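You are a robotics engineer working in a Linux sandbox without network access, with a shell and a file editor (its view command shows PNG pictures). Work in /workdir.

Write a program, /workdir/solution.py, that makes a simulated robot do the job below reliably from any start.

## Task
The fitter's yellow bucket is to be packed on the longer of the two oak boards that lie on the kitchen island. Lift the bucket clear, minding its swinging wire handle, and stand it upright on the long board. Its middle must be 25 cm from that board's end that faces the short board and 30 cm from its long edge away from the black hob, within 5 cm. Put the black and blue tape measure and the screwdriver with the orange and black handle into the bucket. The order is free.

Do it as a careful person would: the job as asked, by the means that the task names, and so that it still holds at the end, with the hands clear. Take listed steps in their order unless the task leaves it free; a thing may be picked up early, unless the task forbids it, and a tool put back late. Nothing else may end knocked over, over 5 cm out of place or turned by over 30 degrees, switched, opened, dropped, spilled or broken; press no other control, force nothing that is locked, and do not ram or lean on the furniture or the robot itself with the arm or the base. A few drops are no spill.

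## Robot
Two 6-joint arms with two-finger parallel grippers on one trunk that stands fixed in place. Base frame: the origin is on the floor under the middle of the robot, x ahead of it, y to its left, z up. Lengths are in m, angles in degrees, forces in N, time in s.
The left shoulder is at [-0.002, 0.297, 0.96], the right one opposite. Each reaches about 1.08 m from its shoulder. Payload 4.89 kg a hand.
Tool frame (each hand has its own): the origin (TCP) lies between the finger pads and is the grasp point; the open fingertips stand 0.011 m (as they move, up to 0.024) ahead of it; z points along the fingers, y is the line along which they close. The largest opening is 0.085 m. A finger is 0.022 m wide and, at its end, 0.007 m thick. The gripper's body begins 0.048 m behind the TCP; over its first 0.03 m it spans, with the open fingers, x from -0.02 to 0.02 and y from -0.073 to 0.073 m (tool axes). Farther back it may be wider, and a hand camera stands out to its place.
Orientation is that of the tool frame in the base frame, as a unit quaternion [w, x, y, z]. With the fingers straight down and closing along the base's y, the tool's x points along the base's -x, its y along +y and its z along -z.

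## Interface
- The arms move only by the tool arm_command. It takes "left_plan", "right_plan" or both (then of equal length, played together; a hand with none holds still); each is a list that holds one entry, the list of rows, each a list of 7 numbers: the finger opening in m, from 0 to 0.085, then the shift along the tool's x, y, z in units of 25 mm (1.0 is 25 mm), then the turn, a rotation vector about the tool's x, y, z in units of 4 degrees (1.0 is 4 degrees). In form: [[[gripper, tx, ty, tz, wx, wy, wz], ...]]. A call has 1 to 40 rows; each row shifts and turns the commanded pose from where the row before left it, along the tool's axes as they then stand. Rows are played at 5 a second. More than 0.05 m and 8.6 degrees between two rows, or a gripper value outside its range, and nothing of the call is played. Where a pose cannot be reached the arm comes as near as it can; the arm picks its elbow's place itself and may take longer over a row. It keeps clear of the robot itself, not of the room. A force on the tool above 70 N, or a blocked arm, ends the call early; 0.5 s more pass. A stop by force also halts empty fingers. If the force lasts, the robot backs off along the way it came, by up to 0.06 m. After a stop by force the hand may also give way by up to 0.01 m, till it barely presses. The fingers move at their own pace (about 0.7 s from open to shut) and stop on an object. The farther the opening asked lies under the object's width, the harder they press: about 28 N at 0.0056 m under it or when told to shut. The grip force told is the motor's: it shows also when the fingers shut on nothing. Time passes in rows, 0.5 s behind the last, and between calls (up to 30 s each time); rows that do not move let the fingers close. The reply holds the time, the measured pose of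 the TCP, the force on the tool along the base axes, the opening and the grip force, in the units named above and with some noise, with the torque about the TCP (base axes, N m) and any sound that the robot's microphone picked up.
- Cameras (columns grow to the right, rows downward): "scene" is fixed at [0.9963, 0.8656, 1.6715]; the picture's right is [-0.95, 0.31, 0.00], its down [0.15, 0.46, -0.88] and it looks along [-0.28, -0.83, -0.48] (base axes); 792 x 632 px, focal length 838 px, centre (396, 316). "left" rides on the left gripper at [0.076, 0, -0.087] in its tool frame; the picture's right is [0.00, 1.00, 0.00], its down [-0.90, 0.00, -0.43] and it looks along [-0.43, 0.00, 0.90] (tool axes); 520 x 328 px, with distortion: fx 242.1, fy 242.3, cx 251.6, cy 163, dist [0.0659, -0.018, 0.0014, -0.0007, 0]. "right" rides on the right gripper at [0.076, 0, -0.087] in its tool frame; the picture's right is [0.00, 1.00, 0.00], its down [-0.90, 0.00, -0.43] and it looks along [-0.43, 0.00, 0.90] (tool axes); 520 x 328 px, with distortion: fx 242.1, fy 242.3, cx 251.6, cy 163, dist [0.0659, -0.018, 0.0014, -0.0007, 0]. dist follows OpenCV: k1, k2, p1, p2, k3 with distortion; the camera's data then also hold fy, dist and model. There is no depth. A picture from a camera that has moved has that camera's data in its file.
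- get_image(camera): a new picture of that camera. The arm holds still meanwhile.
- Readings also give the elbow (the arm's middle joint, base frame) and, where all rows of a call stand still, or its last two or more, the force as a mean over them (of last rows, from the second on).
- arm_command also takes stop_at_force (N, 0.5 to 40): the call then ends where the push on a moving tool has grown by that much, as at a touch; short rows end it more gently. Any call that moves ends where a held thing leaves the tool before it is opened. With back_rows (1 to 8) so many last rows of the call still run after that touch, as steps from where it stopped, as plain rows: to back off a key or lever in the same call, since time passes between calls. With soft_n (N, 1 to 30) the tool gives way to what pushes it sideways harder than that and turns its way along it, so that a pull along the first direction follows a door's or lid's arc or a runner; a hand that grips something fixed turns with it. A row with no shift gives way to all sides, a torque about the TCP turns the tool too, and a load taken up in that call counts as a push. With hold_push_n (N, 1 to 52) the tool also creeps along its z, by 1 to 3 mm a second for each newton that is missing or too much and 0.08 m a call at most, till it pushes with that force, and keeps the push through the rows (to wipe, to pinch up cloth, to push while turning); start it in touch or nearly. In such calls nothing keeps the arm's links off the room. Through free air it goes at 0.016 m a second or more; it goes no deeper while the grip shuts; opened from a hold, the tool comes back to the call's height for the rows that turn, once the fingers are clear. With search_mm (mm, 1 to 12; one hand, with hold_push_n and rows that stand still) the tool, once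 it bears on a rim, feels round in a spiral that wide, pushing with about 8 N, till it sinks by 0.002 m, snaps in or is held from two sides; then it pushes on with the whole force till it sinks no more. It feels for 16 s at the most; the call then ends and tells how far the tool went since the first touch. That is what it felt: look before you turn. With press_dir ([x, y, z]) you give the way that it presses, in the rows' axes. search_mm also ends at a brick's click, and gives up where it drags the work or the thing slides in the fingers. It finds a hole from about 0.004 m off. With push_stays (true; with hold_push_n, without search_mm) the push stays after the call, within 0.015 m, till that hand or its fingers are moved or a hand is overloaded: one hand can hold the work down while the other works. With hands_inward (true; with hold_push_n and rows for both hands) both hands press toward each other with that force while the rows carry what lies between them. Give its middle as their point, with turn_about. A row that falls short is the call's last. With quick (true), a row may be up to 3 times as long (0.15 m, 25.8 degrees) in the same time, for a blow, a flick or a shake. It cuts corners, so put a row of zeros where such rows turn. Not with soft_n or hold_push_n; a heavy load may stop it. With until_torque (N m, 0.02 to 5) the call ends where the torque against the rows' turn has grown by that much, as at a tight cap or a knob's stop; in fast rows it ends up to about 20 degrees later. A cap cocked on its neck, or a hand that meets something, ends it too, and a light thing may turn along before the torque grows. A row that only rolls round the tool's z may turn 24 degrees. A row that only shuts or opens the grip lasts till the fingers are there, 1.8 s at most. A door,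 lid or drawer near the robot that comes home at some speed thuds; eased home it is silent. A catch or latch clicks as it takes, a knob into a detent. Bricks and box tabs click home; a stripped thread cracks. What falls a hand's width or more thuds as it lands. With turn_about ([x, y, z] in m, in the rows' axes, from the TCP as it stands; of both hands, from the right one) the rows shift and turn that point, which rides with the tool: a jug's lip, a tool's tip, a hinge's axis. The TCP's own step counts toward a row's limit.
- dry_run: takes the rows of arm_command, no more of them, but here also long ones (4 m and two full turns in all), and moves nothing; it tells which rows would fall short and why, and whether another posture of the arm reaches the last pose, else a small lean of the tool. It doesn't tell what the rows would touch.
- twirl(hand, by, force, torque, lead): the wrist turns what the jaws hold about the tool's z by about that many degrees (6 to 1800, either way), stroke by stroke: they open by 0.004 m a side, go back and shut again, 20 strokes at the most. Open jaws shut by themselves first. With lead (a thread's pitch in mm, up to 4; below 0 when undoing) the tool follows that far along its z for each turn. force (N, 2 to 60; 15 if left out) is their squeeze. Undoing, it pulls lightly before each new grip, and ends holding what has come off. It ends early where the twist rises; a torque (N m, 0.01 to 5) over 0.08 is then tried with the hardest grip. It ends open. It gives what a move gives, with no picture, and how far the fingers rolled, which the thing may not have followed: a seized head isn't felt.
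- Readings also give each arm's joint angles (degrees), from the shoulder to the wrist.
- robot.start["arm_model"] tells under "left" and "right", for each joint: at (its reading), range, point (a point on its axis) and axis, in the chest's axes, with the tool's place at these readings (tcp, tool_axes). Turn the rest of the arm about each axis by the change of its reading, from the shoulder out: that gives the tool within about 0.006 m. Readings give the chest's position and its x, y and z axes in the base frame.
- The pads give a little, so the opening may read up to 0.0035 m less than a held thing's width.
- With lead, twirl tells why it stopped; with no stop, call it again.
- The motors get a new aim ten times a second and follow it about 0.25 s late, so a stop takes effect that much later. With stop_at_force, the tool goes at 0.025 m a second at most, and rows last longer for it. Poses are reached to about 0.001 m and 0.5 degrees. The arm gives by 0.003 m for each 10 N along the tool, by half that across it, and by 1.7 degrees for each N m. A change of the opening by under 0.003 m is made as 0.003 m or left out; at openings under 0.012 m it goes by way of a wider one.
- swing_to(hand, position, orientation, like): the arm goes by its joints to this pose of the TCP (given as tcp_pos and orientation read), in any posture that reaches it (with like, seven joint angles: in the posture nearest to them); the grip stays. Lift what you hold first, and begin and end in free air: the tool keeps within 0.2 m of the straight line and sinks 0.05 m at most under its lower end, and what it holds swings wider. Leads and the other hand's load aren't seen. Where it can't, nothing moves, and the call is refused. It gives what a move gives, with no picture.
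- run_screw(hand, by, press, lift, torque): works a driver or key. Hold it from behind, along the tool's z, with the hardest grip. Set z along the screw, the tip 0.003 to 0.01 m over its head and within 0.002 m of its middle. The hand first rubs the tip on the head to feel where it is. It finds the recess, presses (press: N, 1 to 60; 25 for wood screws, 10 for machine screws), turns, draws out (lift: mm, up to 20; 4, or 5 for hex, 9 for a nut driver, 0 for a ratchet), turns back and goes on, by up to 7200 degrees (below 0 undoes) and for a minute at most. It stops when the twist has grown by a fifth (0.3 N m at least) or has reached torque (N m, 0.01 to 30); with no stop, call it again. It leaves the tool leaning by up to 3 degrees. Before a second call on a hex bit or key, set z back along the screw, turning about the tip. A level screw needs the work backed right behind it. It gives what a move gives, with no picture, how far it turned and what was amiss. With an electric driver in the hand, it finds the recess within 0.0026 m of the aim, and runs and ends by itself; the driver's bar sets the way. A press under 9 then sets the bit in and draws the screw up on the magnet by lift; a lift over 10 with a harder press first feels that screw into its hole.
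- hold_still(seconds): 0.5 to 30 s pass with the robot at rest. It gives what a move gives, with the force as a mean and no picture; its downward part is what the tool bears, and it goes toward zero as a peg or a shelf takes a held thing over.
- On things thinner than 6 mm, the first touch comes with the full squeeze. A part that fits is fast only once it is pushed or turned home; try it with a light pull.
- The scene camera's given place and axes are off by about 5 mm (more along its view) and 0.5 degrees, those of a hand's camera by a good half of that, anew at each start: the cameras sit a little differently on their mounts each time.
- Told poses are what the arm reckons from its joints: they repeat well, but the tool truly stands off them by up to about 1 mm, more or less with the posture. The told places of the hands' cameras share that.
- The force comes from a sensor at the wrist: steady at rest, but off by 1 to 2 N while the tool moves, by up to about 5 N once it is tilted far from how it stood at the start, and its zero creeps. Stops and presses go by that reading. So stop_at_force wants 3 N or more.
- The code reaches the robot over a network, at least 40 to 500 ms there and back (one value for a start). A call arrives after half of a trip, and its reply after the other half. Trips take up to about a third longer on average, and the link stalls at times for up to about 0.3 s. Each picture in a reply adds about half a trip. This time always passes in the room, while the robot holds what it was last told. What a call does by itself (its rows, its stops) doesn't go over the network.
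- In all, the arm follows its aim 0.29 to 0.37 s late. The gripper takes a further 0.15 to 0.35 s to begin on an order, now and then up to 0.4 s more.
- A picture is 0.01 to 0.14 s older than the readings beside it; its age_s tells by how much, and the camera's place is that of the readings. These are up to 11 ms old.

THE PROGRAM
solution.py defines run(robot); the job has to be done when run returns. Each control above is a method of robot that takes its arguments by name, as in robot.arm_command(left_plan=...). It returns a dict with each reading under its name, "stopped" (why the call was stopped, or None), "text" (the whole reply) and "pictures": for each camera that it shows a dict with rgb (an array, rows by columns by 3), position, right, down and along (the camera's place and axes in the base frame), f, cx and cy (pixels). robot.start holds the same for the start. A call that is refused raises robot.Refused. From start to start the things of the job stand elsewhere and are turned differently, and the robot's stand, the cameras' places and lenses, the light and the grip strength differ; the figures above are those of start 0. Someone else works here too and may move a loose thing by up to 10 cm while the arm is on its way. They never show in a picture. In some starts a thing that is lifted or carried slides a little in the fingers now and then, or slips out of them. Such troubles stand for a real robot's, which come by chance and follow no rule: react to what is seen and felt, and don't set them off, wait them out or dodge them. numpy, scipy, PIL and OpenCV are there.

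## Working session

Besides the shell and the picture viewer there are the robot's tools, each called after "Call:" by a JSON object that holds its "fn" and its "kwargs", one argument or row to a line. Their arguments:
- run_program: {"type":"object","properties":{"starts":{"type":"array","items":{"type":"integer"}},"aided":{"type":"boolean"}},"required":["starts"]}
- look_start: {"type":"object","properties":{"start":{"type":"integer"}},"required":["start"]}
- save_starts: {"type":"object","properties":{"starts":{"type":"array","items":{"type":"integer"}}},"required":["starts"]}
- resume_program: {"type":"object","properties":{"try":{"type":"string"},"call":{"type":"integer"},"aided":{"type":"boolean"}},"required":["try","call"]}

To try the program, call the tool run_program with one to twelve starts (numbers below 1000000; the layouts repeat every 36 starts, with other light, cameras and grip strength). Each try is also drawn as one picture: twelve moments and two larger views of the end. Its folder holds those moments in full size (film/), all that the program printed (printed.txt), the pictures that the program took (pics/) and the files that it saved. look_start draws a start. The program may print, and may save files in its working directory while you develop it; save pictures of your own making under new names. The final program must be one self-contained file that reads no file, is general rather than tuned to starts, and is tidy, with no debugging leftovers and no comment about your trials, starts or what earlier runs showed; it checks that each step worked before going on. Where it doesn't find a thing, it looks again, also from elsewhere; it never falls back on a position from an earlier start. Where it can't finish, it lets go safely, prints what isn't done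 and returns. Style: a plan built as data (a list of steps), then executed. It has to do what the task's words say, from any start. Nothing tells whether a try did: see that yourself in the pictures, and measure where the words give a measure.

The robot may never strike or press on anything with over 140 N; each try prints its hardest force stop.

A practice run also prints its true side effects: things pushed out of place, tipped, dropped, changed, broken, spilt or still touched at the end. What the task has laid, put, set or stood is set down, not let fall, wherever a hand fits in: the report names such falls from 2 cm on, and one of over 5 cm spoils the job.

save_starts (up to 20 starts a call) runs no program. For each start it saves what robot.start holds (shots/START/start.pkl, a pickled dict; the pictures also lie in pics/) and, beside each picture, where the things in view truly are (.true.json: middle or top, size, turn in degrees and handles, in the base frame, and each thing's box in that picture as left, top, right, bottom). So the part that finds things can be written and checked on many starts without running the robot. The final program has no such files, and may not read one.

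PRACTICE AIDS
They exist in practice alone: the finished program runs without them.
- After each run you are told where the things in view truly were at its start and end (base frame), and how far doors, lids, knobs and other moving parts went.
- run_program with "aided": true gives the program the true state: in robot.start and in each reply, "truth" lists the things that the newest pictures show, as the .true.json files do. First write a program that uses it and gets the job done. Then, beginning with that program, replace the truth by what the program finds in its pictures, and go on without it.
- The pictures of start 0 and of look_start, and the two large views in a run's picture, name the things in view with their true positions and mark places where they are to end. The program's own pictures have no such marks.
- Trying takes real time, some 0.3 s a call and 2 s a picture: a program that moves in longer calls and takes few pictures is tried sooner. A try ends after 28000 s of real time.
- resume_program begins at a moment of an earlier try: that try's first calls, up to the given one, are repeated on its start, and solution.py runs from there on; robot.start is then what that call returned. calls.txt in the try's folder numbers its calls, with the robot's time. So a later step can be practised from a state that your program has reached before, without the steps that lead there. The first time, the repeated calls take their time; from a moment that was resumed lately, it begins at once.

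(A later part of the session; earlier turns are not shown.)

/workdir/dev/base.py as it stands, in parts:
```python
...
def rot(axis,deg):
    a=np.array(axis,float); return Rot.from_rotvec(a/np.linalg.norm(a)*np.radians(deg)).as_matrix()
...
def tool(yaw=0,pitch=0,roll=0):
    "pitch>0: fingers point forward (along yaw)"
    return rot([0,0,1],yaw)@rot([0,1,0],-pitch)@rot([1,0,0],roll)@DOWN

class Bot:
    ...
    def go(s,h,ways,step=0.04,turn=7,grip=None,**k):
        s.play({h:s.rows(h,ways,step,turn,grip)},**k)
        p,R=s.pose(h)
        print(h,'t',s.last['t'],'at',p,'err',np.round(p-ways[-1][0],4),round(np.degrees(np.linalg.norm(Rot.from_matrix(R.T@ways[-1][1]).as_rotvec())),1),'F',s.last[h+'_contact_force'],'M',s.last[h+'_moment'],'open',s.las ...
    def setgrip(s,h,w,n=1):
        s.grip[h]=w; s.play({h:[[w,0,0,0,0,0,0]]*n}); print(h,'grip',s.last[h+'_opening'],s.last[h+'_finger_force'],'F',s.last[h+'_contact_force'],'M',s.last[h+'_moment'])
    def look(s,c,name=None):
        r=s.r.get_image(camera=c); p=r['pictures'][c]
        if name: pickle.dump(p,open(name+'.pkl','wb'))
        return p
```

Call:
{"fn": "run_program", "kwargs": {
  "starts": [0]
}}

```text
start 0: the program ran to its end; ended at 18 s after 12 calls; force stops 0; side effects: none; picture: runs/003_start0/film.png
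truly, at the start (base frame, m): bucket middle [0.8, 0.24, 1.036], turned 0.0 degrees; long oak board top [0.85, -0.566, 0.904], turned -90.0 degrees; tape measure middle [0.757, -0.282, 0.937], turned -43.0 degrees; cross screwdriver middle [0.621, -0.429, 0.919], turned 171.0 degrees
truly, at the end (base frame, m): bucket middle [0.8, 0.24, 1.036], turned 0.0 degrees; long oak board top [0.85, -0.566, 0.904], turned -90.0 degrees; tape measure middle [0.757, -0.282, 0.937], turned -43.0 degrees; cross screwdriver middle [0.621, -0.429, 0.919], turned 171.0 degrees; bucket handle middle [0.8, 0.107, 1.142], turned to 93.0 degrees (shut 93.0, open -93.0)
truly, parts that move: bucket handle turns from 93 (shut) to -93 (open) degrees: 93 at the start, 93 to 93 on the way, 93 at the end
dict_keys(['stopped', 'text', 't', 'left_tcp_pos', 'left_orientation', 'left_contact_force', 'left_moment', 'left_opening', 'left_finger_force', 'left_joint angles', 'left_elbow', 'right_tcp_pos', 'right_orientation', 'right_contact_force', 'right_moment', 'right_opening', 'right_finger_force', 'right_joint angles', 'right_elbow', 'chest position', 'chest axes', 'pictures', 'arm_model'])
left t 2.3 at [0.5934 0.2374 1.4463] err [-0.0066 -0.0026 -0.0037] 0.3 F [0.0, -0.5, -0.6] M [0.08, -0.02, 0.03] open 0.0851 0.0 q [5.6, 29.4, 0.0, 1.1, 40.4, 90.9, 5.3] pics []
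t: 2.3
left_tcp_pos: [0.5934, 0.2374, 1.4463]
left_orientation: [0.086, 0.002, 0.996, 0.0]
left_contact_force: [0.0, -0.5, -0.6]
left_moment: [0.08, -0.02, 0.03]
left_opening: 0.0851
left_finger_force: 0.0
left_joint angles: [5.6, 29.4, 0.0, 1.1, 40.4, 90.9, 5.3]
left_elbow: [0.2669, 0.3929, 1.3299]
left hand out of reach, approached as far as the arm can: row 7 (row 7: joint 3 at its end (1 is at the shoulder); short by 0.008 m and 0.0 degrees)
right_tcp_pos: [0.3312, -0.2023, 1.3604]
right_orientation: [0.001, 0.001, 1.0, 0.001]
right_contact_force: [1.2, 0.2, -0.1]
right_moment: [-0.03, 0.14, 0.01]
right_opening: 0.0851
right_finger_force: 0.0
right_joint angles: [16.1, -13.4, 0.0, 67.7, 54.4, 90.0, 16.2]
right_elbow: [-0.036, -0.4401, 1.3729]
left joints allow a turn about the tool's z of: [180.0, -170.0]
chest position: [0.0002, 0.0001, 0.96]
chest axes: [[1.0, -0.0001, -0.0002], [0.0001, 1.0, 0.0], [0.0002, 0.0, 1.0]]
left t 4.0 at [0.5952 0.2371 1.4443] err [-0.2048 -0.0029  0.0843] 24.8 F [0.0, -0.6, -0.3] M [0.1, -0.01, 0.01] open 0.0851 0.1 q [5.6, 29.6, 0.0, 1.3, 40.6, 91.0, 5.4] pics []
left t 8.0 at [0.5195 0.2398 1.12  ] err [-0.0005 -0.0002  0.    ] 0.2 F [0.1, -1.3, -0.9] M [0.16, -0.11, 0.16] open 0.0851 0.1 q [9.2, -16.2, 0.0, 131.8, 165.3, 96.9, 6.0] pics []
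right t 11.9 at [ 0.7201 -0.299   1.1498] err [ 0.0001  0.001  -0.0002] 0.1 F [0.4, 0.2, 0.3] M [-0.02, 0.04, 0.03] open 0.0851 0.1 q [-1.0, 35.2, 0.0, 39.7, 60.0, 90.4, -0.9] pics []
right t 15.9 at [ 0.66   -0.0807  1.2507] err [ 0.     -0.0007  0.0007] 0.1 F [-1.0, -0.8, -0.2] M [0.13, -0.2, -0.02] open 0.0851 0.1 q [8.2, 11.2, 0.0, 73.4, 105.7, 61.4, -51.3] pics []
taken dict_keys(['stopped', 'text', 'taken', 'pictures'])
```

```bash
cd /workdir; ls runs/003_start0 runs/003_start0/*/; cat runs/003_start0/calls.txt; cat > dev/mont.py <<'E'
import sys,pickle,cv2,numpy as np
out,cols,sc=sys.argv[1],int(sys.argv[2]),float(sys.argv[3])
ims=[]
for f in sys.argv[4:]:
    im=pickle.load(open(f,'rb'))['rgb'][...,::-1] if f.endswith('pkl') else cv2.imread(f)
    im=cv2.resize(im,None,fx=sc,fy=sc,interpolation=cv2.INTER_CUBIC if sc>1 else cv2.INTER_AREA)
    cv2.putText(im,'/'.join(f.split('/')[-3:]).replace('/pics','')[-34:],(4,14),0,0.45,(255,0,255),1)
    ims.append(im)
h=max(i.shape[0] for i in ims); w=max(i.shape[1] for i in ims)
ims=[cv2.copyMakeBorder(i,0,h-i.shape[0],0,w-i.shape[1],0) for i in ims]
while len(ims)%cols: ims.append(ims[0]*0)
cv2.imwrite(out,np.vstack([np.hstack(ims[i:i+cols]) for i in range(0,len(ims),cols)]))
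E
python3 dev/mont.py dev/m.png 2 1.5 $(find runs/003_start0 -name '[acde].pkl'|sort)
```

```text
runs/003_start0:
a.pkl
b.pkl
c.pkl
calls.txt
d.pkl
e.pkl
f.pkl
film
film.png
pics
printed.txt
solution.py

runs/003_start0/film/:
00_0s.png
01_0s.png
02_8s.png
03_8s.png
04_8s.png
05_16s.png
06_16s.png
07_17s.png
08_17s.png
09_17s.png
10_18s.png
11_18s.png

runs/003_start0/pics/:
000_left.json
000_left.png
000_right.json
000_right.png
000_scene.json
000_scene.png
002_left.json
002_left.png
004_left.json
004_left.png
007_left.json
007_left.png
009_right.json
009_right.png
012_right.json
012_right.png
013_right.json
013_right.png
014_scene.json
014_scene.png
1 2.3 s arm_command
2 2.6 s get_image
3 4.0 s arm_command
4 4.4 s get_image
5 8.0 s arm_command
6 8.4 s get_image
7 11.9 s arm_command
8 12.2 s get_image
9 15.9 s arm_command
10 16.2 s get_image
11 16.7 s get_image
12 17.2 s get_image
```

View /workdir/dev/m.png

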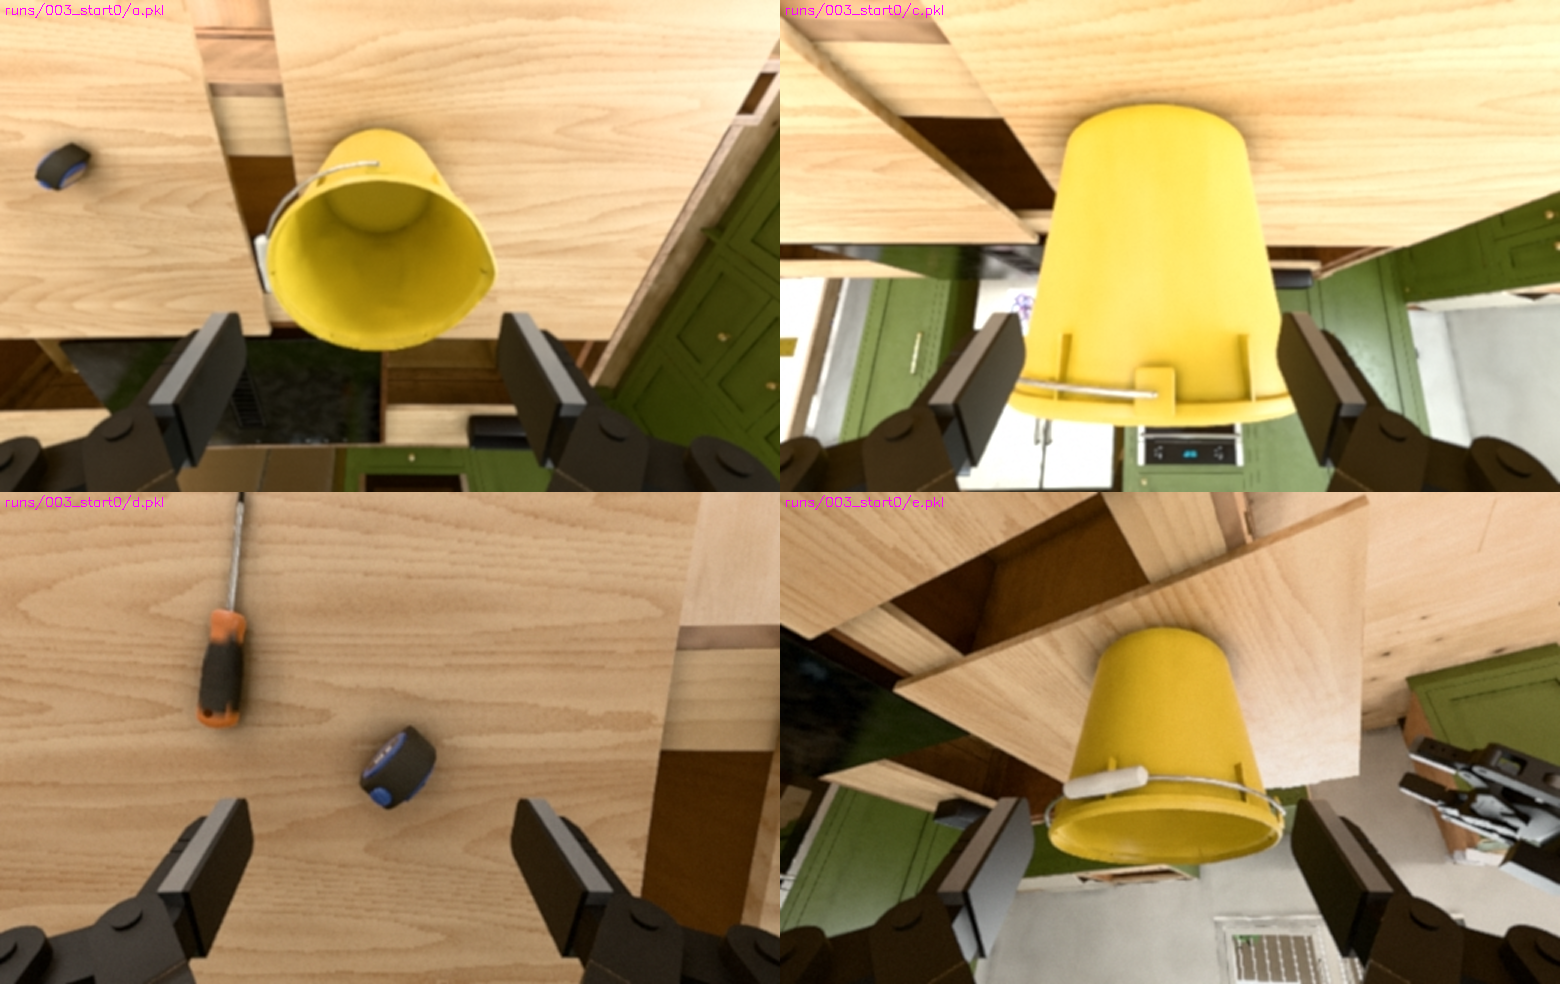

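```bash
cd /workdir; cat > dev/cam.py <<'E'
import numpy as np,cv2,pickle,json
def load(f):
    if f.endswith('pkl'): return pickle.load(open(f,'rb'))
    d=json.load(open(f[:-4]+'.json')); d={k:(np.array(v) if isinstance(v,list) else v) for k,v in d.items()}
    d['rgb']=cv2.imread(f)[...,::-1].copy(); return d
def proj(c,P):
    P=np.asarray(P,float); Q=(P-c['position'])@np.array([c['right'],c['down'],c['along']]).T
    x,y=Q[...,0]/Q[...,2],Q[...,1]/Q[...,2]
    if 'dist' in c:
        k1,k2,p1,p2,k3=c['dist']; r=x*x+y*y; g=1+k1*r+k2*r*r+k3*r**3
        x,y=x*g+2*p1*x*y+p2*(r+2*x*x),y*g+p1*(r+2*y*y)+2*p2*x*y
    return np.stack([c['f']*x+c['cx'],c.get('fy',c['f'])*y+c['cy']],-1)
def rays(c,uv):
    K=np.array([[c['f'],0,c['cx']],[0,c.get('fy',c['f']),c['cy']],[0,0,1.]])
    n=cv2.undistortPoints(np.asarray(uv,float).reshape(-1,1,2),K,np.array(c.get('dist',np.zeros(5)),float)).reshape(-1,2)
    return n[:,:1]*c['right']+n[:,1:]*c['down']+c['along']
def onz(c,uv,z):
    d=rays(c,uv); return c['position']+d*((z-c['position'][2])/d[:,2])[:,None]
E
cat > dev/fitb.py <<'E'
import sys; sys.path.insert(0,'dev')
from cam import *
from scipy.optimize import least_squares
from scipy.ndimage import distance_transform_edt,map_coordinates
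cs=[load(f'runs/003_start0/{n}.pkl') for n in 'acef']
t=np.linspace(0,2*np.pi,200)
def circ(x,y,r,z): return np.stack([x+r*np.cos(t),y+r*np.sin(t),z+0*t],-1)
ims=[]
for c in cs:
    S=3 if c['rgb'].shape[0]<400 else 2
    im=cv2.resize(c['rgb'][...,::-1],None,fx=S,fy=S,interpolation=cv2.INTER_CUBIC)
    for (r,z,col) in [(0.131,1.169,(255,0,0)),(0.122,1.169,(0,0,255)),(0.09,0.904,(255,0,0))]:
        uv=(proj(c,circ(0.8,0.24,r,z))+.5)*S-.5
        for u in uv[::2]: cv2.circle(im,tuple(np.round(u).astype(int)),1,col,-1)
    m=((proj(c,[0.8,0.24,1.06])+.5)*S).astype(int)
    im=cv2.getRectSubPix(im,(700,620),(float(m[0]),float(m[1])))
    ims.append(im)
cv2.imwrite('dev/m.png',np.vstack([np.hstack(ims[:2]),np.hstack(ims[2:])]))
E
python3 dev/fitb.py
```

```text
(no output)
```

View /workdir/dev/m.png

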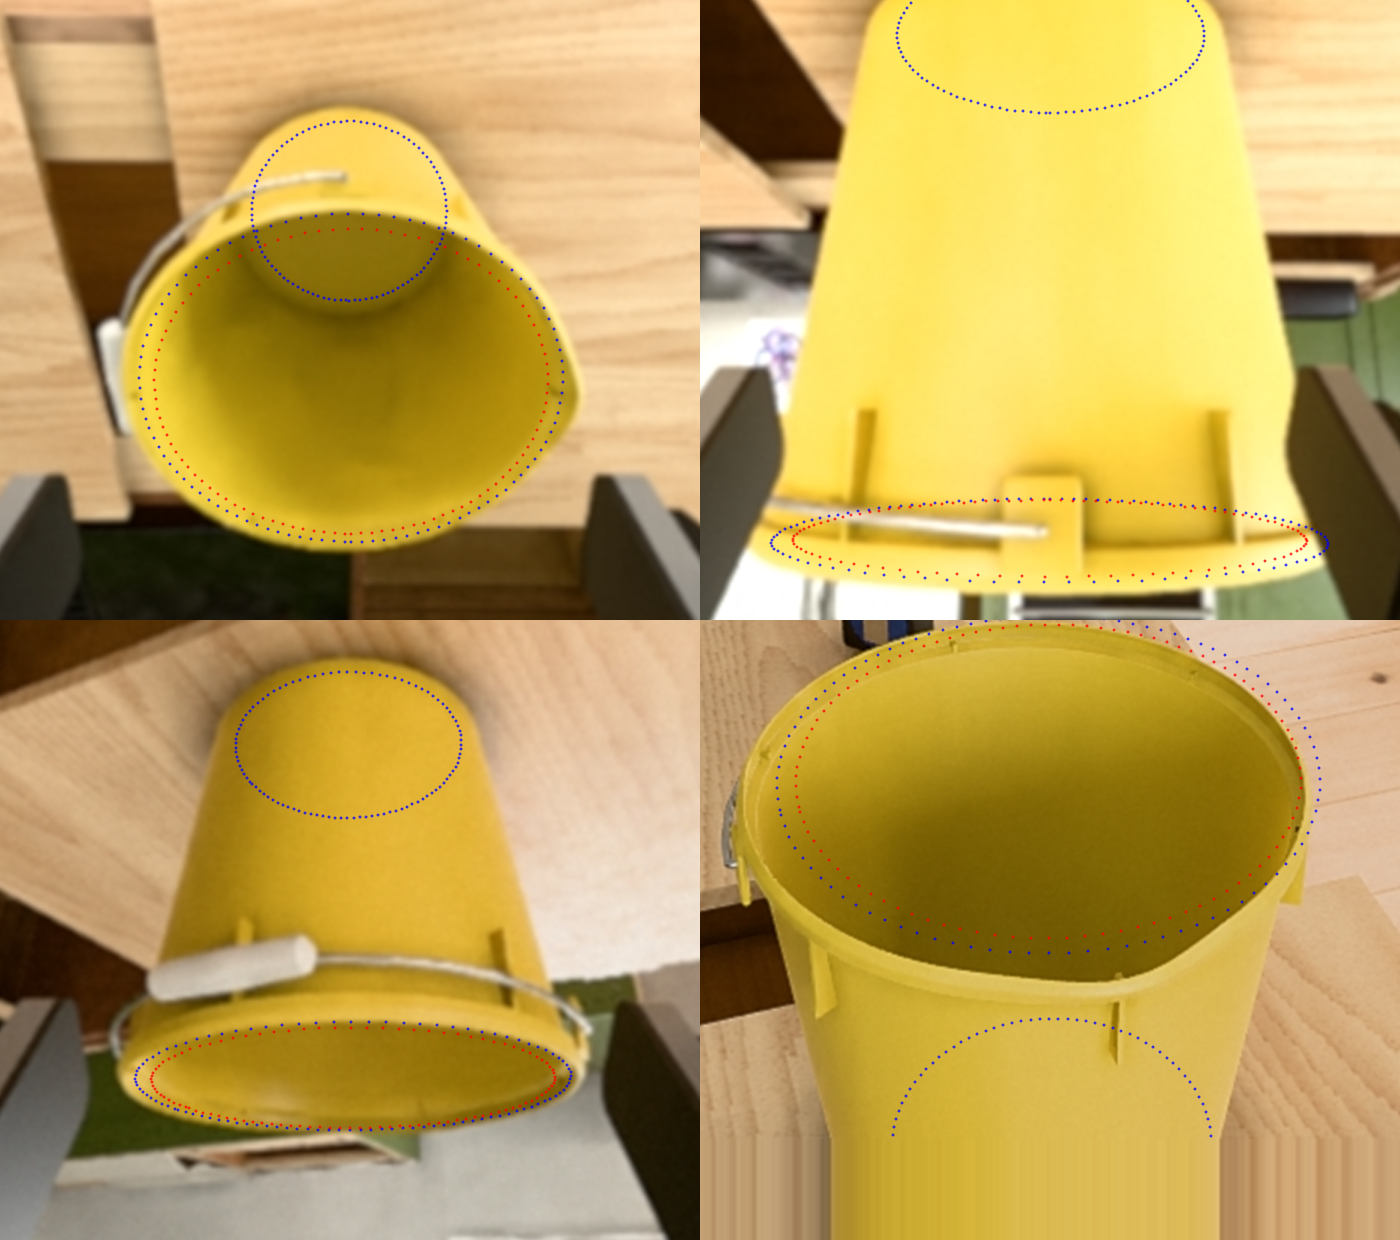

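```bash
cd /workdir; cat > dev/fitb.py <<'E'
import sys; sys.path.insert(0,'dev')
from cam import *
from scipy.optimize import least_squares
cs=[load(f'runs/003_start0/{n}.pkl') for n in 'ace']
t=np.linspace(0,2*np.pi,120)
def circ(x,y,r,z): return np.stack([x+r*np.cos(t),y+r*np.sin(t),z+0*t],-1)
pts=[]
for c in cs:
    hsv=cv2.cvtColor(c['rgb'],cv2.COLOR_RGB2HSV)
    m=((hsv[...,0]>=20)&(hsv[...,0]<=34)&(hsv[...,1]>115)&(hsv[...,2]>90)).astype(np.uint8)
    n,l,s,_=cv2.connectedComponentsWithStats(cv2.morphologyEx(m,cv2.MORPH_CLOSE,np.ones((5,5)))); m=(l==1+np.argmax(s[1:,4])).astype(np.uint8)
    pts.append(max(cv2.findContours(m,0,1)[0],key=len)[::3,0].astype(float))
def res(p):
    x,y,rb,rt,rl,zt=p; out=[]
    for c,q in zip(cs,pts):
        h1=cv2.convexHull(proj(c,np.vstack([circ(x,y,rb,0.904),circ(x,y,rt,zt)])).astype(np.float32))
        h2=cv2.convexHull(proj(c,np.vstack([circ(x,y,rl,zt-0.011),circ(x,y,rl,zt)])).astype(np.float32))
        out+= [max(cv2.pointPolygonTest(h1,tuple(u),True),cv2.pointPolygonTest(h2,tuple(u),True))-0.5 for u in q]
    return np.array(out)
r=least_squares(res,[0.8,0.24,0.105,0.131,0.14,1.169],loss='cauchy',diff_step=1e-3); print(r.x,np.median(abs(r.fun)))
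# triangulate handle grip & pivot
def tri(obs):
    A=np.zeros((3,3));b=np.zeros(3)
    for c,uv in obs:
        d=rays(c,[uv])[0]; d/=np.linalg.norm(d); M=np.eye(3)-np.outer(d,d); A+=M; b+=M@c['position']
    return np.linalg.solve(A,b)
print('pivot',tri([(cs[0],(377/1.5,163/1.5)),(cs[1],((1157-780)/1.5,395/1.5)),(cs[2],((1284-780)/1.5,(829-492)/1.5))]))
print('grip near end',tri([(cs[0],(262/1.5,237/1.5)),(cs[2],((1143-780)/1.5,(776-492)/1.5))]))
print('grip far end',tri([(cs[0],(268/1.5,292/1.5)),(cs[2],((1066-780)/1.5,(788-492)/1.5))]))
c=cs[0]
print('corners',onz(c,[(270/1.5,335/1.5),(194/1.5,2/1.5),(270/1.5,2/1.5),(610/1.5,340/1.5)],0.904))
E
python3 dev/fitb.py
```

```text
[0.8000478  0.23604199 0.10142089 0.13163132 0.13886178 1.17167472] 1.072870121099828
pivot [0.65555479 0.23873723 1.15991843]
grip near end [0.75610498 0.09341766 1.1448616 ]
grip far end [0.84151357 0.08727489 1.14677108]
corners [[ 1.21347778 -0.03253436  0.904     ]
 [ 0.52799494 -0.01544534  0.904     ]
 [ 0.52647387  0.08846784  0.904     ]
 [ 1.2282984   0.80978475  0.904     ]]
```

```bash
cd /workdir; cat > dev/kin.py <<'E'
import numpy as np,pickle
from scipy.spatial.transform import Rotation as Rot
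J=[0,1,3,4,5,6]
def rodr(a,t):
    K=np.array([[0,-a[2],a[1]],[a[2],0,-a[0]],[-a[1],a[0],0]]); return np.eye(3)+np.sin(t)*K+(1-np.cos(t))*K@K
class Arm:
    def __init__(s,start,h):
        m=start['arm_model'][h]; o=np.array(start['chest position']); 
        s.at=np.radians(np.array(m['at'])[J]); s.lim=np.radians(np.array(m['range'])[J])
        s.pt=np.array(m['point'])[J]+o; s.ax=np.array(m['axis'])[J]; s.ax/=np.linalg.norm(s.ax,axis=1)[:,None]
        s.tcp=np.array(m['tcp'])+o; s.R=np.array(m['tool_axes']).T
    def fk(s,q):
        R=np.eye(3);t=np.zeros(3);P=[];A=[]
        for i in range(6):
            P.append(R@s.pt[i]+t);A.append(R@s.ax[i])
            r=rodr(s.ax[i],q[i]-s.at[i]); t=t+R@(s.pt[i]-r@s.pt[i]); R=R@r
        return R@s.tcp+t,R@s.R,np.array(P),np.array(A)
    def ik(s,p,R,q=None,it=60):
        q=np.array(s.at if q is None else q)
        for _ in range(it):
            a,B,P,A=s.fk(q); e=np.r_[p-a,0.3*Rot.from_matrix(R@B.T).as_rotvec()]
            if np.linalg.norm(e)<1e-4: break
            Jm=np.vstack([np.cross(A,a-P).T,0.3*A.T])
            d=Jm.T@np.linalg.solve(Jm@Jm.T+1e-4*np.eye(6),e); d*=min(1,0.4/np.abs(d).max())
            q=np.clip(q+d,s.lim[:,0],s.lim[:,1])
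        return q,np.linalg.norm(e)
E
cat > dev/inb.py <<'E'
import sys; sys.path.insert(0,'dev')
from kin import *
from base import *
from scipy.optimize import minimize
st=pickle.load(open('shots/0/start.pkl','rb')); A=Arm(st,'right')
def seg(a,b,r,n=8): return [np.r_[a+(b-a)*t,r] for t in np.linspace(0,1,n)]
def spheres(q):
    p,R,P,X=A.fk(q); w3=p-0.242*R[:,2]; w2=P[4]; w1=P[3]; el=P[2]
    u=(w2-w1)/np.linalg.norm(w2-w1); v=(w3-w2)/np.linalg.norm(w3-w2)
    S=seg(el,w1,0.04,16)+seg(w1-0.02*u,w2,0.042)+seg(w2-0.02*v,w3+0.01*v,0.042)+seg(w3,p-0.1*R[:,2],0.042)
    S+=[np.r_[p+R@[0.076,0,-0.097],0.034]]+seg(p+R@[0,-0.05,-0.065],p+R@[0,0.05,-0.065],0.026,3)+seg(p+R@[0,-0.035,0.0],p+R@[0,0.035,0.0],0.013,2)
    return np.array(S)
def clear(S,c):
    r=np.hypot(S[:,0]-c[0],S[:,1]-c[1]); z=S[:,2]
    def sd(a,b):
        a=np.array(a);b=np.array(b);Q=np.stack([r,z],1);t=np.clip((Q-a)@(b-a)/((b-a)@(b-a)),0,1);return np.linalg.norm(Q-a-t[:,None]*(b-a),axis=1)
    return np.minimum(sd([0.1,0.904],[0.129,1.169]),sd([0.129,1.169],[0.139,1.169]))-S[:,3]
if __name__=='__main__':
  for c in [(0.865,-0.185),(0.865,-0.285),(0.815,-0.285),(0.75,-0.25),(0.66,-0.25)]:
    print(c,'dist',round(np.hypot(c[0]-0.06,c[1]+0.42),3))
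    az=np.degrees(np.arctan2(c[1]+0.42,c[0]-0.06))
    for z in (0.935,0.95,0.965):
        best=[]
        for tilt in (0,10,15,20,25):
          for yaw in (range(-180,180,30) if tilt else [0]):   # direction in which the fingers point, from radial
            for off in (0,0.025,0.05):
                d=rot([0,0,1],az+yaw)@[1,0,0]
                R=tool(az+yaw+180,-tilt) if tilt else tool(az)
                p=np.r_[c,z]+off*d
                q,e=A.ik(p,rot(R[:,2],0)@R,it=30) if 0 else (None,None)
                R0=rot(np.cross([0,0,-1],d),tilt)@tool(az) if tilt else tool(az)
                q,e=A.ik(p,R0,np.radians([10,35,50,70,90,0]),30)
                if e>2e-3 or q[2]<np.radians(12): continue
                S=spheres(q); S=np.delete(S,-6,0)
                best.append((round(clear(S,c).min(),3),tilt,yaw,off,int(np.degrees(q[2]))))
        best.sort(reverse=True); print('  z',z,best[:5])
E
python3 dev/inb.py
```

```text
(0.865, -0.185) dist 0.839
  z 0.935 [(np.float64(-0.015), 20, -180, 0.05, 21), (np.float64(-0.016), 20, 150, 0.05, 25), (np.float64(-0.017), 15, -180, 0.05, 34), (np.float64(-0.017), 15, -180, 0.025, 20), (np.float64(-0.018), 15, 150, 0.05, 35)]
  z 0.95 [(np.float64(-0.0), 20, -180, 0.05, 17), (np.float64(-0.001), 20, 150, 0.05, 22), (np.float64(-0.002), 15, -180, 0.05, 32), (np.float64(-0.003), 15, 150, 0.05, 33), (np.float64(-0.003), 15, 150, 0.025, 21)]
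  z 0.965 [(np.float64(0.014), 20, 150, 0.05, 18), (np.float64(0.013), 20, -180, 0.05, 12), (np.float64(0.013), 15, -180, 0.05, 29), (np.float64(0.012), 15, 150, 0.05, 31), (np.float64(0.012), 15, 150, 0.025, 16)]
(0.865, -0.285) dist 0.816
  z 0.935 [(np.float64(-0.015), 20, -180, 0.05, 34), (np.float64(-0.016), 25, 150, 0.05, 26), (np.float64(-0.016), 25, -180, 0.05, 21), (np.float64(-0.016), 20, 150, 0.05, 36), (np.float64(-0.016), 20, 150, 0.025, 25)]
  z 0.95 [(np.float64(0.0), 20, -180, 0.05, 31), (np.float64(-0.001), 25, 150, 0.05, 23), (np.float64(-0.001), 20, 150, 0.05, 34), (np.float64(-0.001), 20, 150, 0.025, 22), (np.float64(-0.002), 15, -180, 0.05, 41)]
  z 0.965 [(np.float64(0.015), 20, -180, 0.05, 29), (np.float64(0.014), 25, 150, 0.05, 19), (np.float64(0.014), 20, 150, 0.05, 31), (np.float64(0.014), 20, 150, 0.025, 18), (np.float64(0.013), 15, -180, 0.05, 39)]
(0.815, -0.285) dist 0.767
  z 0.935 [(np.float64(-0.014), 25, -150, 0.025, 40), (np.float64(-0.014), 25, -180, 0.05, 44), (np.float64(-0.014), 20, -150, 0, 39), (np.float64(-0.015), 25, -180, 0.025, 34), (np.float64(-0.015), 20, -180, 0.05, 52)]
  z 0.95 [(np.float64(0.0), 25, -180, 0.05, 43), (np.float64(0.0), 25, -180, 0.025, 32), (np.float64(0.0), 20, -180, 0.05, 50), (np.float64(0.0), 20, -180, 0.025, 42), (np.float64(-0.001), 25, 150, 0.05, 45)]
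  z 0.965 [(np.float64(0.015), 25, -180, 0.05, 41), (np.float64(0.015), 20, -180, 0.05, 49), (np.float64(0.015), 20, -180, 0.025, 40), (np.float64(0.014), 25, 150, 0.05, 43), (np.float64(0.014), 20, 150, 0.05, 50)]
(0.75, -0.25) dist 0.711
  z 0.935 [(np.float64(-0.007), 20, -150, 0, 58), (np.float64(-0.011), 25, -150, 0.025, 59), (np.float64(-0.015), 25, -180, 0.05, 61), (np.float64(-0.015), 25, -180, 0.025, 54), (np.float64(-0.015), 20, -180, 0.05, 67)]
  z 0.95 [(np.float64(0.0), 25, -150, 0.025, 57), (np.float64(0.0), 25, -180, 0.05, 60), (np.float64(0.0), 25, -180, 0.025, 53), (np.float64(0.0), 20, -180, 0.05, 66), (np.float64(0.0), 20, -180, 0.025, 59)]
  z 0.965 [(np.float64(0.015), 25, -180, 0.05, 58), (np.float64(0.015), 20, -180, 0.05, 64), (np.float64(0.015), 20, -180, 0.025, 58), (np.float64(0.014), 25, 150, 0.05, 60), (np.float64(0.014), 20, 150, 0.05, 65)]
(0.66, -0.25) dist 0.624
  z 0.935 [(np.float64(-0.007), 20, -150, 0, 78), (np.float64(-0.011), 25, -150, 0.025, 79), (np.float64(-0.015), 25, -180, 0.05, 81), (np.float64(-0.015), 25, -180, 0.025, 76), (np.float64(-0.015), 20, -180, 0.05, 86)]
  z 0.95 [(np.float64(0.0), 25, -150, 0.025, 78), (np.float64(0.0), 25, -180, 0.05, 80), (np.float64(-0.0), 25, -180, 0.025, 75), (np.float64(-0.0), 20, -180, 0.05, 84), (np.float64(0.0), 20, -180, 0.025, 79)]
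  z 0.965 [(np.float64(0.015), 25, -180, 0.05, 79), (np.float64(0.015), 20, -180, 0.05, 83), (np.float64(0.015), 20, -180, 0.025, 78), (np.float64(0.014), 25, 150, 0.05, 80), (np.float64(0.014), 20, 150, 0.05, 84)]
```

```bash
cd /workdir; cat dev/base.py > solution.py; cat >> solution.py <<'E'
def pinch(c,ang,depth,zt=1.169):
    u=rot([0,0,1],ang)@[1,0,0]
    r=0.130-0.11*depth
    R=rot(np.cross([0,0,-1],-u),6)@tool(ang-90)
    return np.r_[c,zt-depth]+r*u,R
def run(robot):
    b=Bot(robot)
    c=np.array([0.80,0.238])
    for depth in (0.012,0.036):
        p,R=pinch(c,125,depth)
        b.go('left',[(p-R[:,2]*0.09,R)],grip=0.05)
        b.go('left',[(p,R)],step=0.015,stop_at_force=8)
        b.look('left',f'l{depth}')
        b.last=robot.hold_still(seconds=1); print('rest',b.last['left_contact_force'],b.last['left_moment'])
        b.setgrip('left',0.0,2)
        for h in (0.02,0.07):
            b.go('left',[(p+[0,0,h],R)],step=0.01)
        b.last=robot.hold_still(seconds=2); print('held',b.last['left_contact_force'],b.last['left_moment'],b.last['left_opening'])
        b.look('scene',f's{depth}'); b.look('right',f'r{depth}');b.look('left',f'm{depth}')
        b.go('left',[(p,R)],step=0.01,stop_at_force=8)
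        b.setgrip('left',0.05,2)
        b.go('left',[(p-R[:,2]*0.09,R)])
E
sed -i 's/c=np.array(\[0.80,0.238\])/c=np.array([0.85,0.338]); b.go("right",[([0.55,-0.05,1.15],tool(45,60))])/' solution.py
```

```text
(no output)
```

Call:
{"fn": "run_program", "kwargs": {
  "starts": [1]
}}

```text
start 1: the program ran to its end; ended at 48 s after 29 calls; force stops 0; side effects: none; picture: runs/004_start1/film.png
truly, at the start (base frame, m): bucket middle [0.85, 0.34, 1.036], turned 0.0 degrees; long oak board top [0.9, -0.466, 0.904], turned -90.0 degrees; tape measure middle [0.7, -0.12, 0.937], turned 161.0 degrees; cross screwdriver middle [0.716, -0.236, 0.919], turned -147.0 degrees
truly, at the end (base frame, m): bucket middle [0.95, 0.361, 1.036], turned -11.0 degrees; long oak board top [0.9, -0.466, 0.904], turned -90.0 degrees; tape measure middle [0.7, -0.12, 0.937], turned 161.0 degrees; cross screwdriver middle [0.716, -0.236, 0.919], turned -147.0 degrees; bucket handle middle [0.925, 0.231, 1.142], turned to 93.0 degrees (shut 93.0, open -93.0); short oak shelf board middle [0.918, 0.55, 0.895], turned -90.0 degrees
truly, parts that move: bucket handle turns from 93 (shut) to -93 (open) degrees: 93 at the start, 93 to 93 on the way, 93 at the end
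M [-0.05, -0.05, 0.0] open 0.0505 0.0 q [-14.6, 28.4, 0.0, 52.9, 83.5, 84.4, 20.4] pics []
rest [-0.4, 0.5, -0.2] [-0.06, -0.04, 0.0]
left grip 0.0084 24.1 F [-0.5, 0.4, 0.7] M [-0.55, -0.3, 0.09]
left t 16.8 at [0.7762 0.4428 1.1758] err [ 0.     -0.0006 -0.0012] 1.0 F [-0.2, 0.1, -3.1] M [0.0, -0.01, -0.02] open 0.0081 23.9 q [-14.2, 29.5, 0.0, 48.1, 79.4, 85.2, 20.8] pics []
left t 18.9 at [0.7764 0.4435 1.2272] err [0.0002 0.0001 0.0002] 0.4 F [-0.1, 0.3, -5.1] M [0.41, 0.17, 0.0] open 0.0077 23.4 q [-14.6, 31.7, 0.0, 37.0, 71.2, 84.4, 20.5] pics []
held [-0.3, 0.1, -5.1] [0.45, 0.2, -0.02] 0.0077
left t 25.2 at [0.7762 0.4436 1.1587] err [0.     0.0002 0.0017] 1.1 F [-1.6, 1.4, 1.6] M [-0.36, -0.29, -0.06] open 0.0081 24.3 q [-15.0, 28.3, 0.0, 52.8, 83.3, 83.3, 20.2] pics []
left grip 0.0499 0.1 F [-0.6, 0.5, -0.1] M [-0.04, -0.06, -0.01]
left t 28.3 at [0.7705 0.4511 1.2462] err [-0.0003 -0.     -0.0003] 0.1 F [0.1, 0.1, -1.0] M [-0.01, -0.01, -0.01] open 0.0499 0.0 q [-15.3, 32.6, 0.0, 32.4, 67.2, 84.5, 19.9] pics []
left t 29.1 at [0.7725 0.449  1.2233] err [0.0002 0.     0.0008] 0.1 F [0.1, -0.4, -0.3] M [0.06, 0.03, 0.0] open 0.0499 0.0 q [-15.1, 31.1, 0.0, 38.6, 71.7, 84.5, 20.1] pics []
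STOPPED stopped in row 5 (left hand): the force on the tool changed by as much as was asked; the commanded pose now lies on the row's line, as far along as the tool got
left t 31.9 at [0.7751 0.4455 1.1836] err [-0.0026  0.0043  0.0506] 0.8 F [-1.2, 1.0, 0.9] M [-0.1, -0.07, -0.01] open 0.0505 0.1 q [-14.8, 28.7, 0.0, 48.5, 80.0, 84.2, 20.4] pics []
rest [0.3, 0.3, -0.4] [-0.03, 0.08, -0.01]
left grip 0.0 13.2 F [0.0, -0.1, -1.0] M [0.02, 0.01, 0.0]
left t 36.6 at [0.777  0.4416 1.1532] err [-0.0007  0.0004  0.0002] 0.2 F [-0.6, 0.4, -0.1] M [-0.04, -0.09, 0.01] open 0.0 13.5 q [-14.4, 28.5, 0.0, 53.3, 83.9, 84.4, 20.9] pics []
left t 38.3 at [0.7781 0.4412 1.2032] err [ 0.0004 -0.      0.0002] 0.5 F [0.4, 0.2, -1.5] M [-0.05, 0.04, 0.0] open 0.0 13.0 q [-14.3, 31.1, 0.0, 41.6, 74.4, 84.5, 20.4] pics []
held [0.3, 0.3, -1.6] [-0.06, 0.03, 0.0] 0.0
left t 44.5 at [0.7776 0.4412 1.1339] err [-0.0001 -0.      0.0009] 0.3 F [-1.0, 0.0, 1.1] M [0.03, -0.1, 0.02] open 0.0 13.1 q [-14.4, 28.1, 0.0, 56.7, 87.2, 84.2, 20.8] pics []
left grip 0.0499 0.1 F [-0.1, 0.0, -0.7] M [0.0, -0.01, 0.0]
left t 47.6 at [0.7716 0.449  1.2219] err [-0.0007  0.     -0.0006] 0.3 F [-0.1, 0.1, -0.1] M [-0.03, 0.01, 0.0] open 0.0499 0.1 q [-15.2, 30.7, 0.0, 39.3, 72.2, 84.2, 19.6] pics []
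```

```bash
cd /workdir; head -5 runs/004_start1/printed.txt; cd runs/004_start1; python3 ../../dev/mont.py ../../dev/m.png 3 1.0 l0.012.pkl m0.012.pkl r0.012.pkl l0.036.pkl m0.036.pkl r0.036.pkl
```

```text
right t 2.9 at [ 0.5497 -0.0502  1.1503] err [-0.0003 -0.0002  0.0003] 0.3 F [0.0, 0.5, -0.4] M [0.05, -0.1, 0.02] open 0.0853 0.0 q [13.7, -1.4, 0.0, 121.6, 176.2, 63.3, -17.0] pics []
left t 6.9 at [0.7706 0.4511 1.2467] err [-0.0002 -0.      0.0002] 0.2 F [0.0, 0.1, -0.5] M [-0.03, -0.01, 0.0] open 0.0505 0.1 q [-15.3, 33.1, 0.0, 31.5, 66.4, 84.5, 19.8] pics []
left t 12.1 at [0.7762 0.444  1.1564] err [ 0.      0.0006 -0.0006] 0.2 F [-0.5, 0.4, -0.3] M [-0.05, -0.05, 0.0] open 0.0505 0.0 q [-14.6, 28.4, 0.0, 52.9, 83.5, 84.4, 20.4] pics []
rest [-0.4, 0.5, -0.2] [-0.06, -0.04, 0.0]
left grip 0.0084 24.1 F [-0.5, 0.4, 0.7] M [-0.55, -0.3, 0.09]
```

View /workdir/dev/m.png

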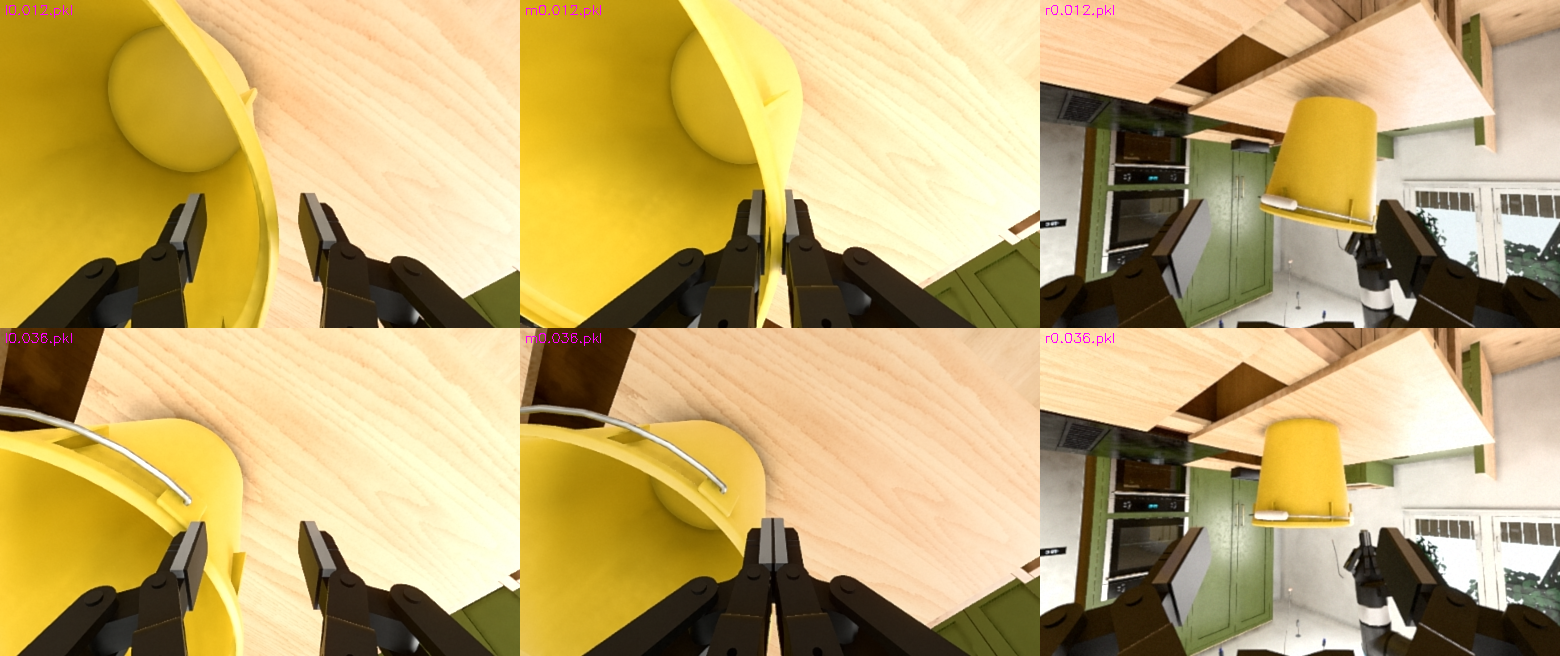

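View /workdir/runs/004_start1/film.png

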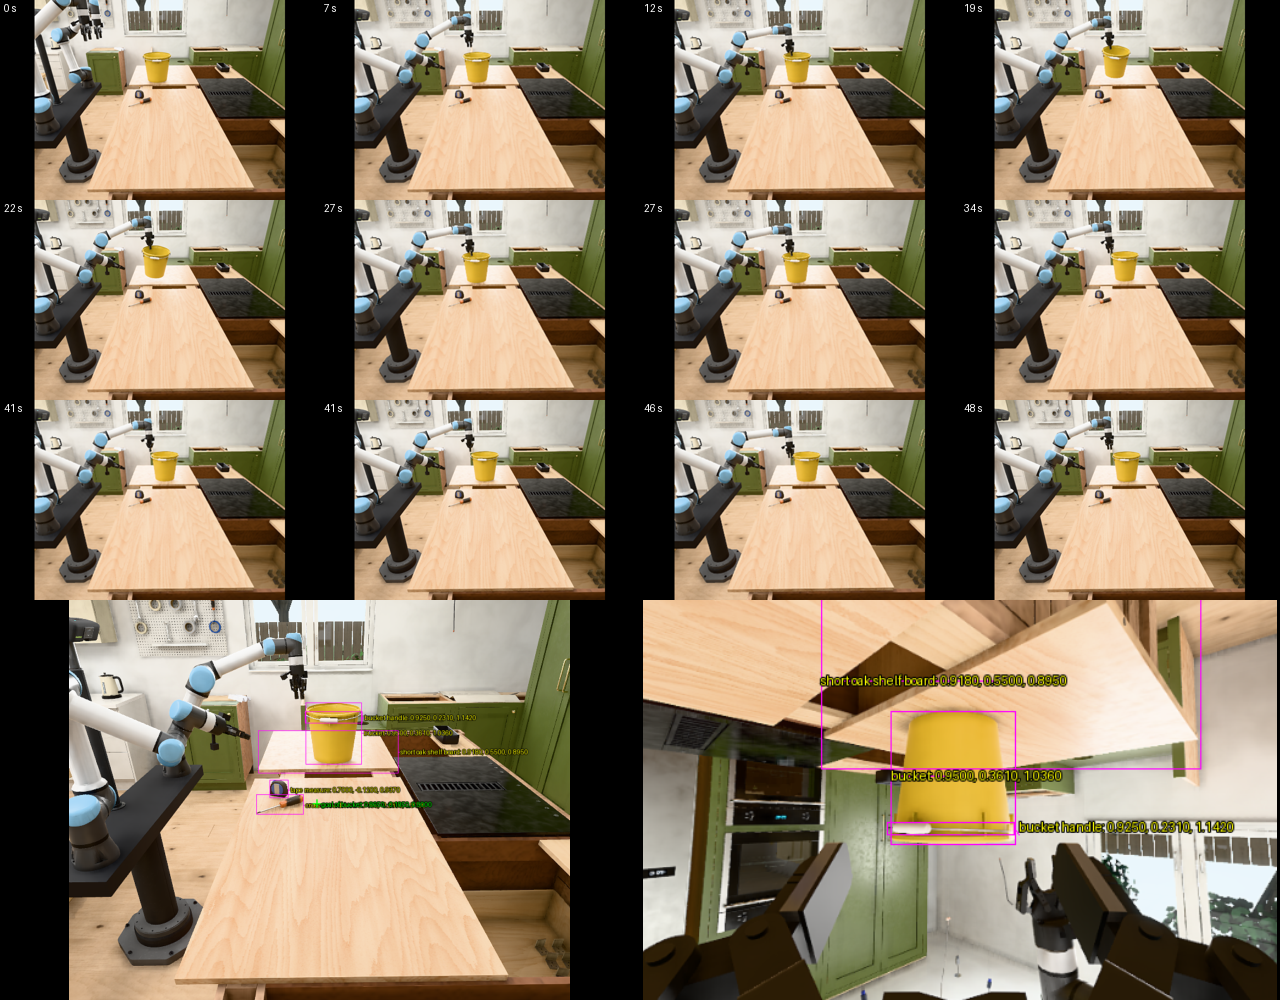

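```bash
cd /workdir; cat runs/004_start1/calls.txt | tr '\n' ';'; cat dev/base.py > solution.py; cat >> solution.py <<'E'
def pinch(c,ang,depth,zt=1.169):
    u=rot([0,0,1],ang)@[1,0,0]
    r=0.130-0.11*depth
    R=rot(np.cross([0,0,-1],-u),6)@tool(ang-90)
    return np.r_[c,zt-depth]+r*u,R
def truth(robot):
    r=robot.get_image(camera='left')
    print('   ',[(t['name'],t.get('centre'),t['yaw'],t.get('tilt')) for t in r['truth'] if 'bucket'==t['name']])
def run(robot):
    b=Bot(robot)
    c=np.array([0.85,0.338])
    truth(robot)
    p,R=pinch(c,125,0.036)
    for d in (0.09,0.06,0.045,0.03,0.0):
        b.go('left',[(p-R[:,2]*d,R)],step=0.015,grip=0.05,stop_at_force=8); truth(robot)
    b.setgrip('left',0.0,2); truth(robot)
    for h in (0.02,0.07):
        b.go('left',[(p+[0,0,h],R)],step=0.01); truth(robot)
    b.last=robot.hold_still(seconds=10); print('held',b.last['left_contact_force'],b.last['left_moment'],b.last['left_opening']); truth(robot)
    b.look('right','r');b.look('left','m')
    b.go('left',[(p,R)],step=0.01,stop_at_force=8); truth(robot)
    b.setgrip('left',0.05,2); truth(robot)
    b.go('left',[(p-R[:,2]*0.09,R)])
E
```

```text
1 2.9 s arm_command;2 6.9 s arm_command;3 12.1 s arm_command;4 12.1 s get_image;5 13.7 s hold_still;6 15.5 s arm_command;7 16.8 s arm_command;8 18.9 s arm_command;9 21.5 s hold_still;10 21.5 s get_image;11 21.6 s get_image;12 21.7 s get_image;13 25.2 s arm_command;14 27.0 s arm_command;15 28.3 s arm_command;16 29.1 s arm_command;17 31.9 s arm_command;18 32.0 s get_image;19 33.5 s hold_still;20 35.2 s arm_command;21 36.6 s arm_command;22 38.3 s arm_command;23 40.8 s hold_still;24 40.9 s get_image;25 41.0 s get_image;26 41.0 s get_image;27 44.5 s arm_command;28 46.2 s arm_command;29 47.6 s arm_command;
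```

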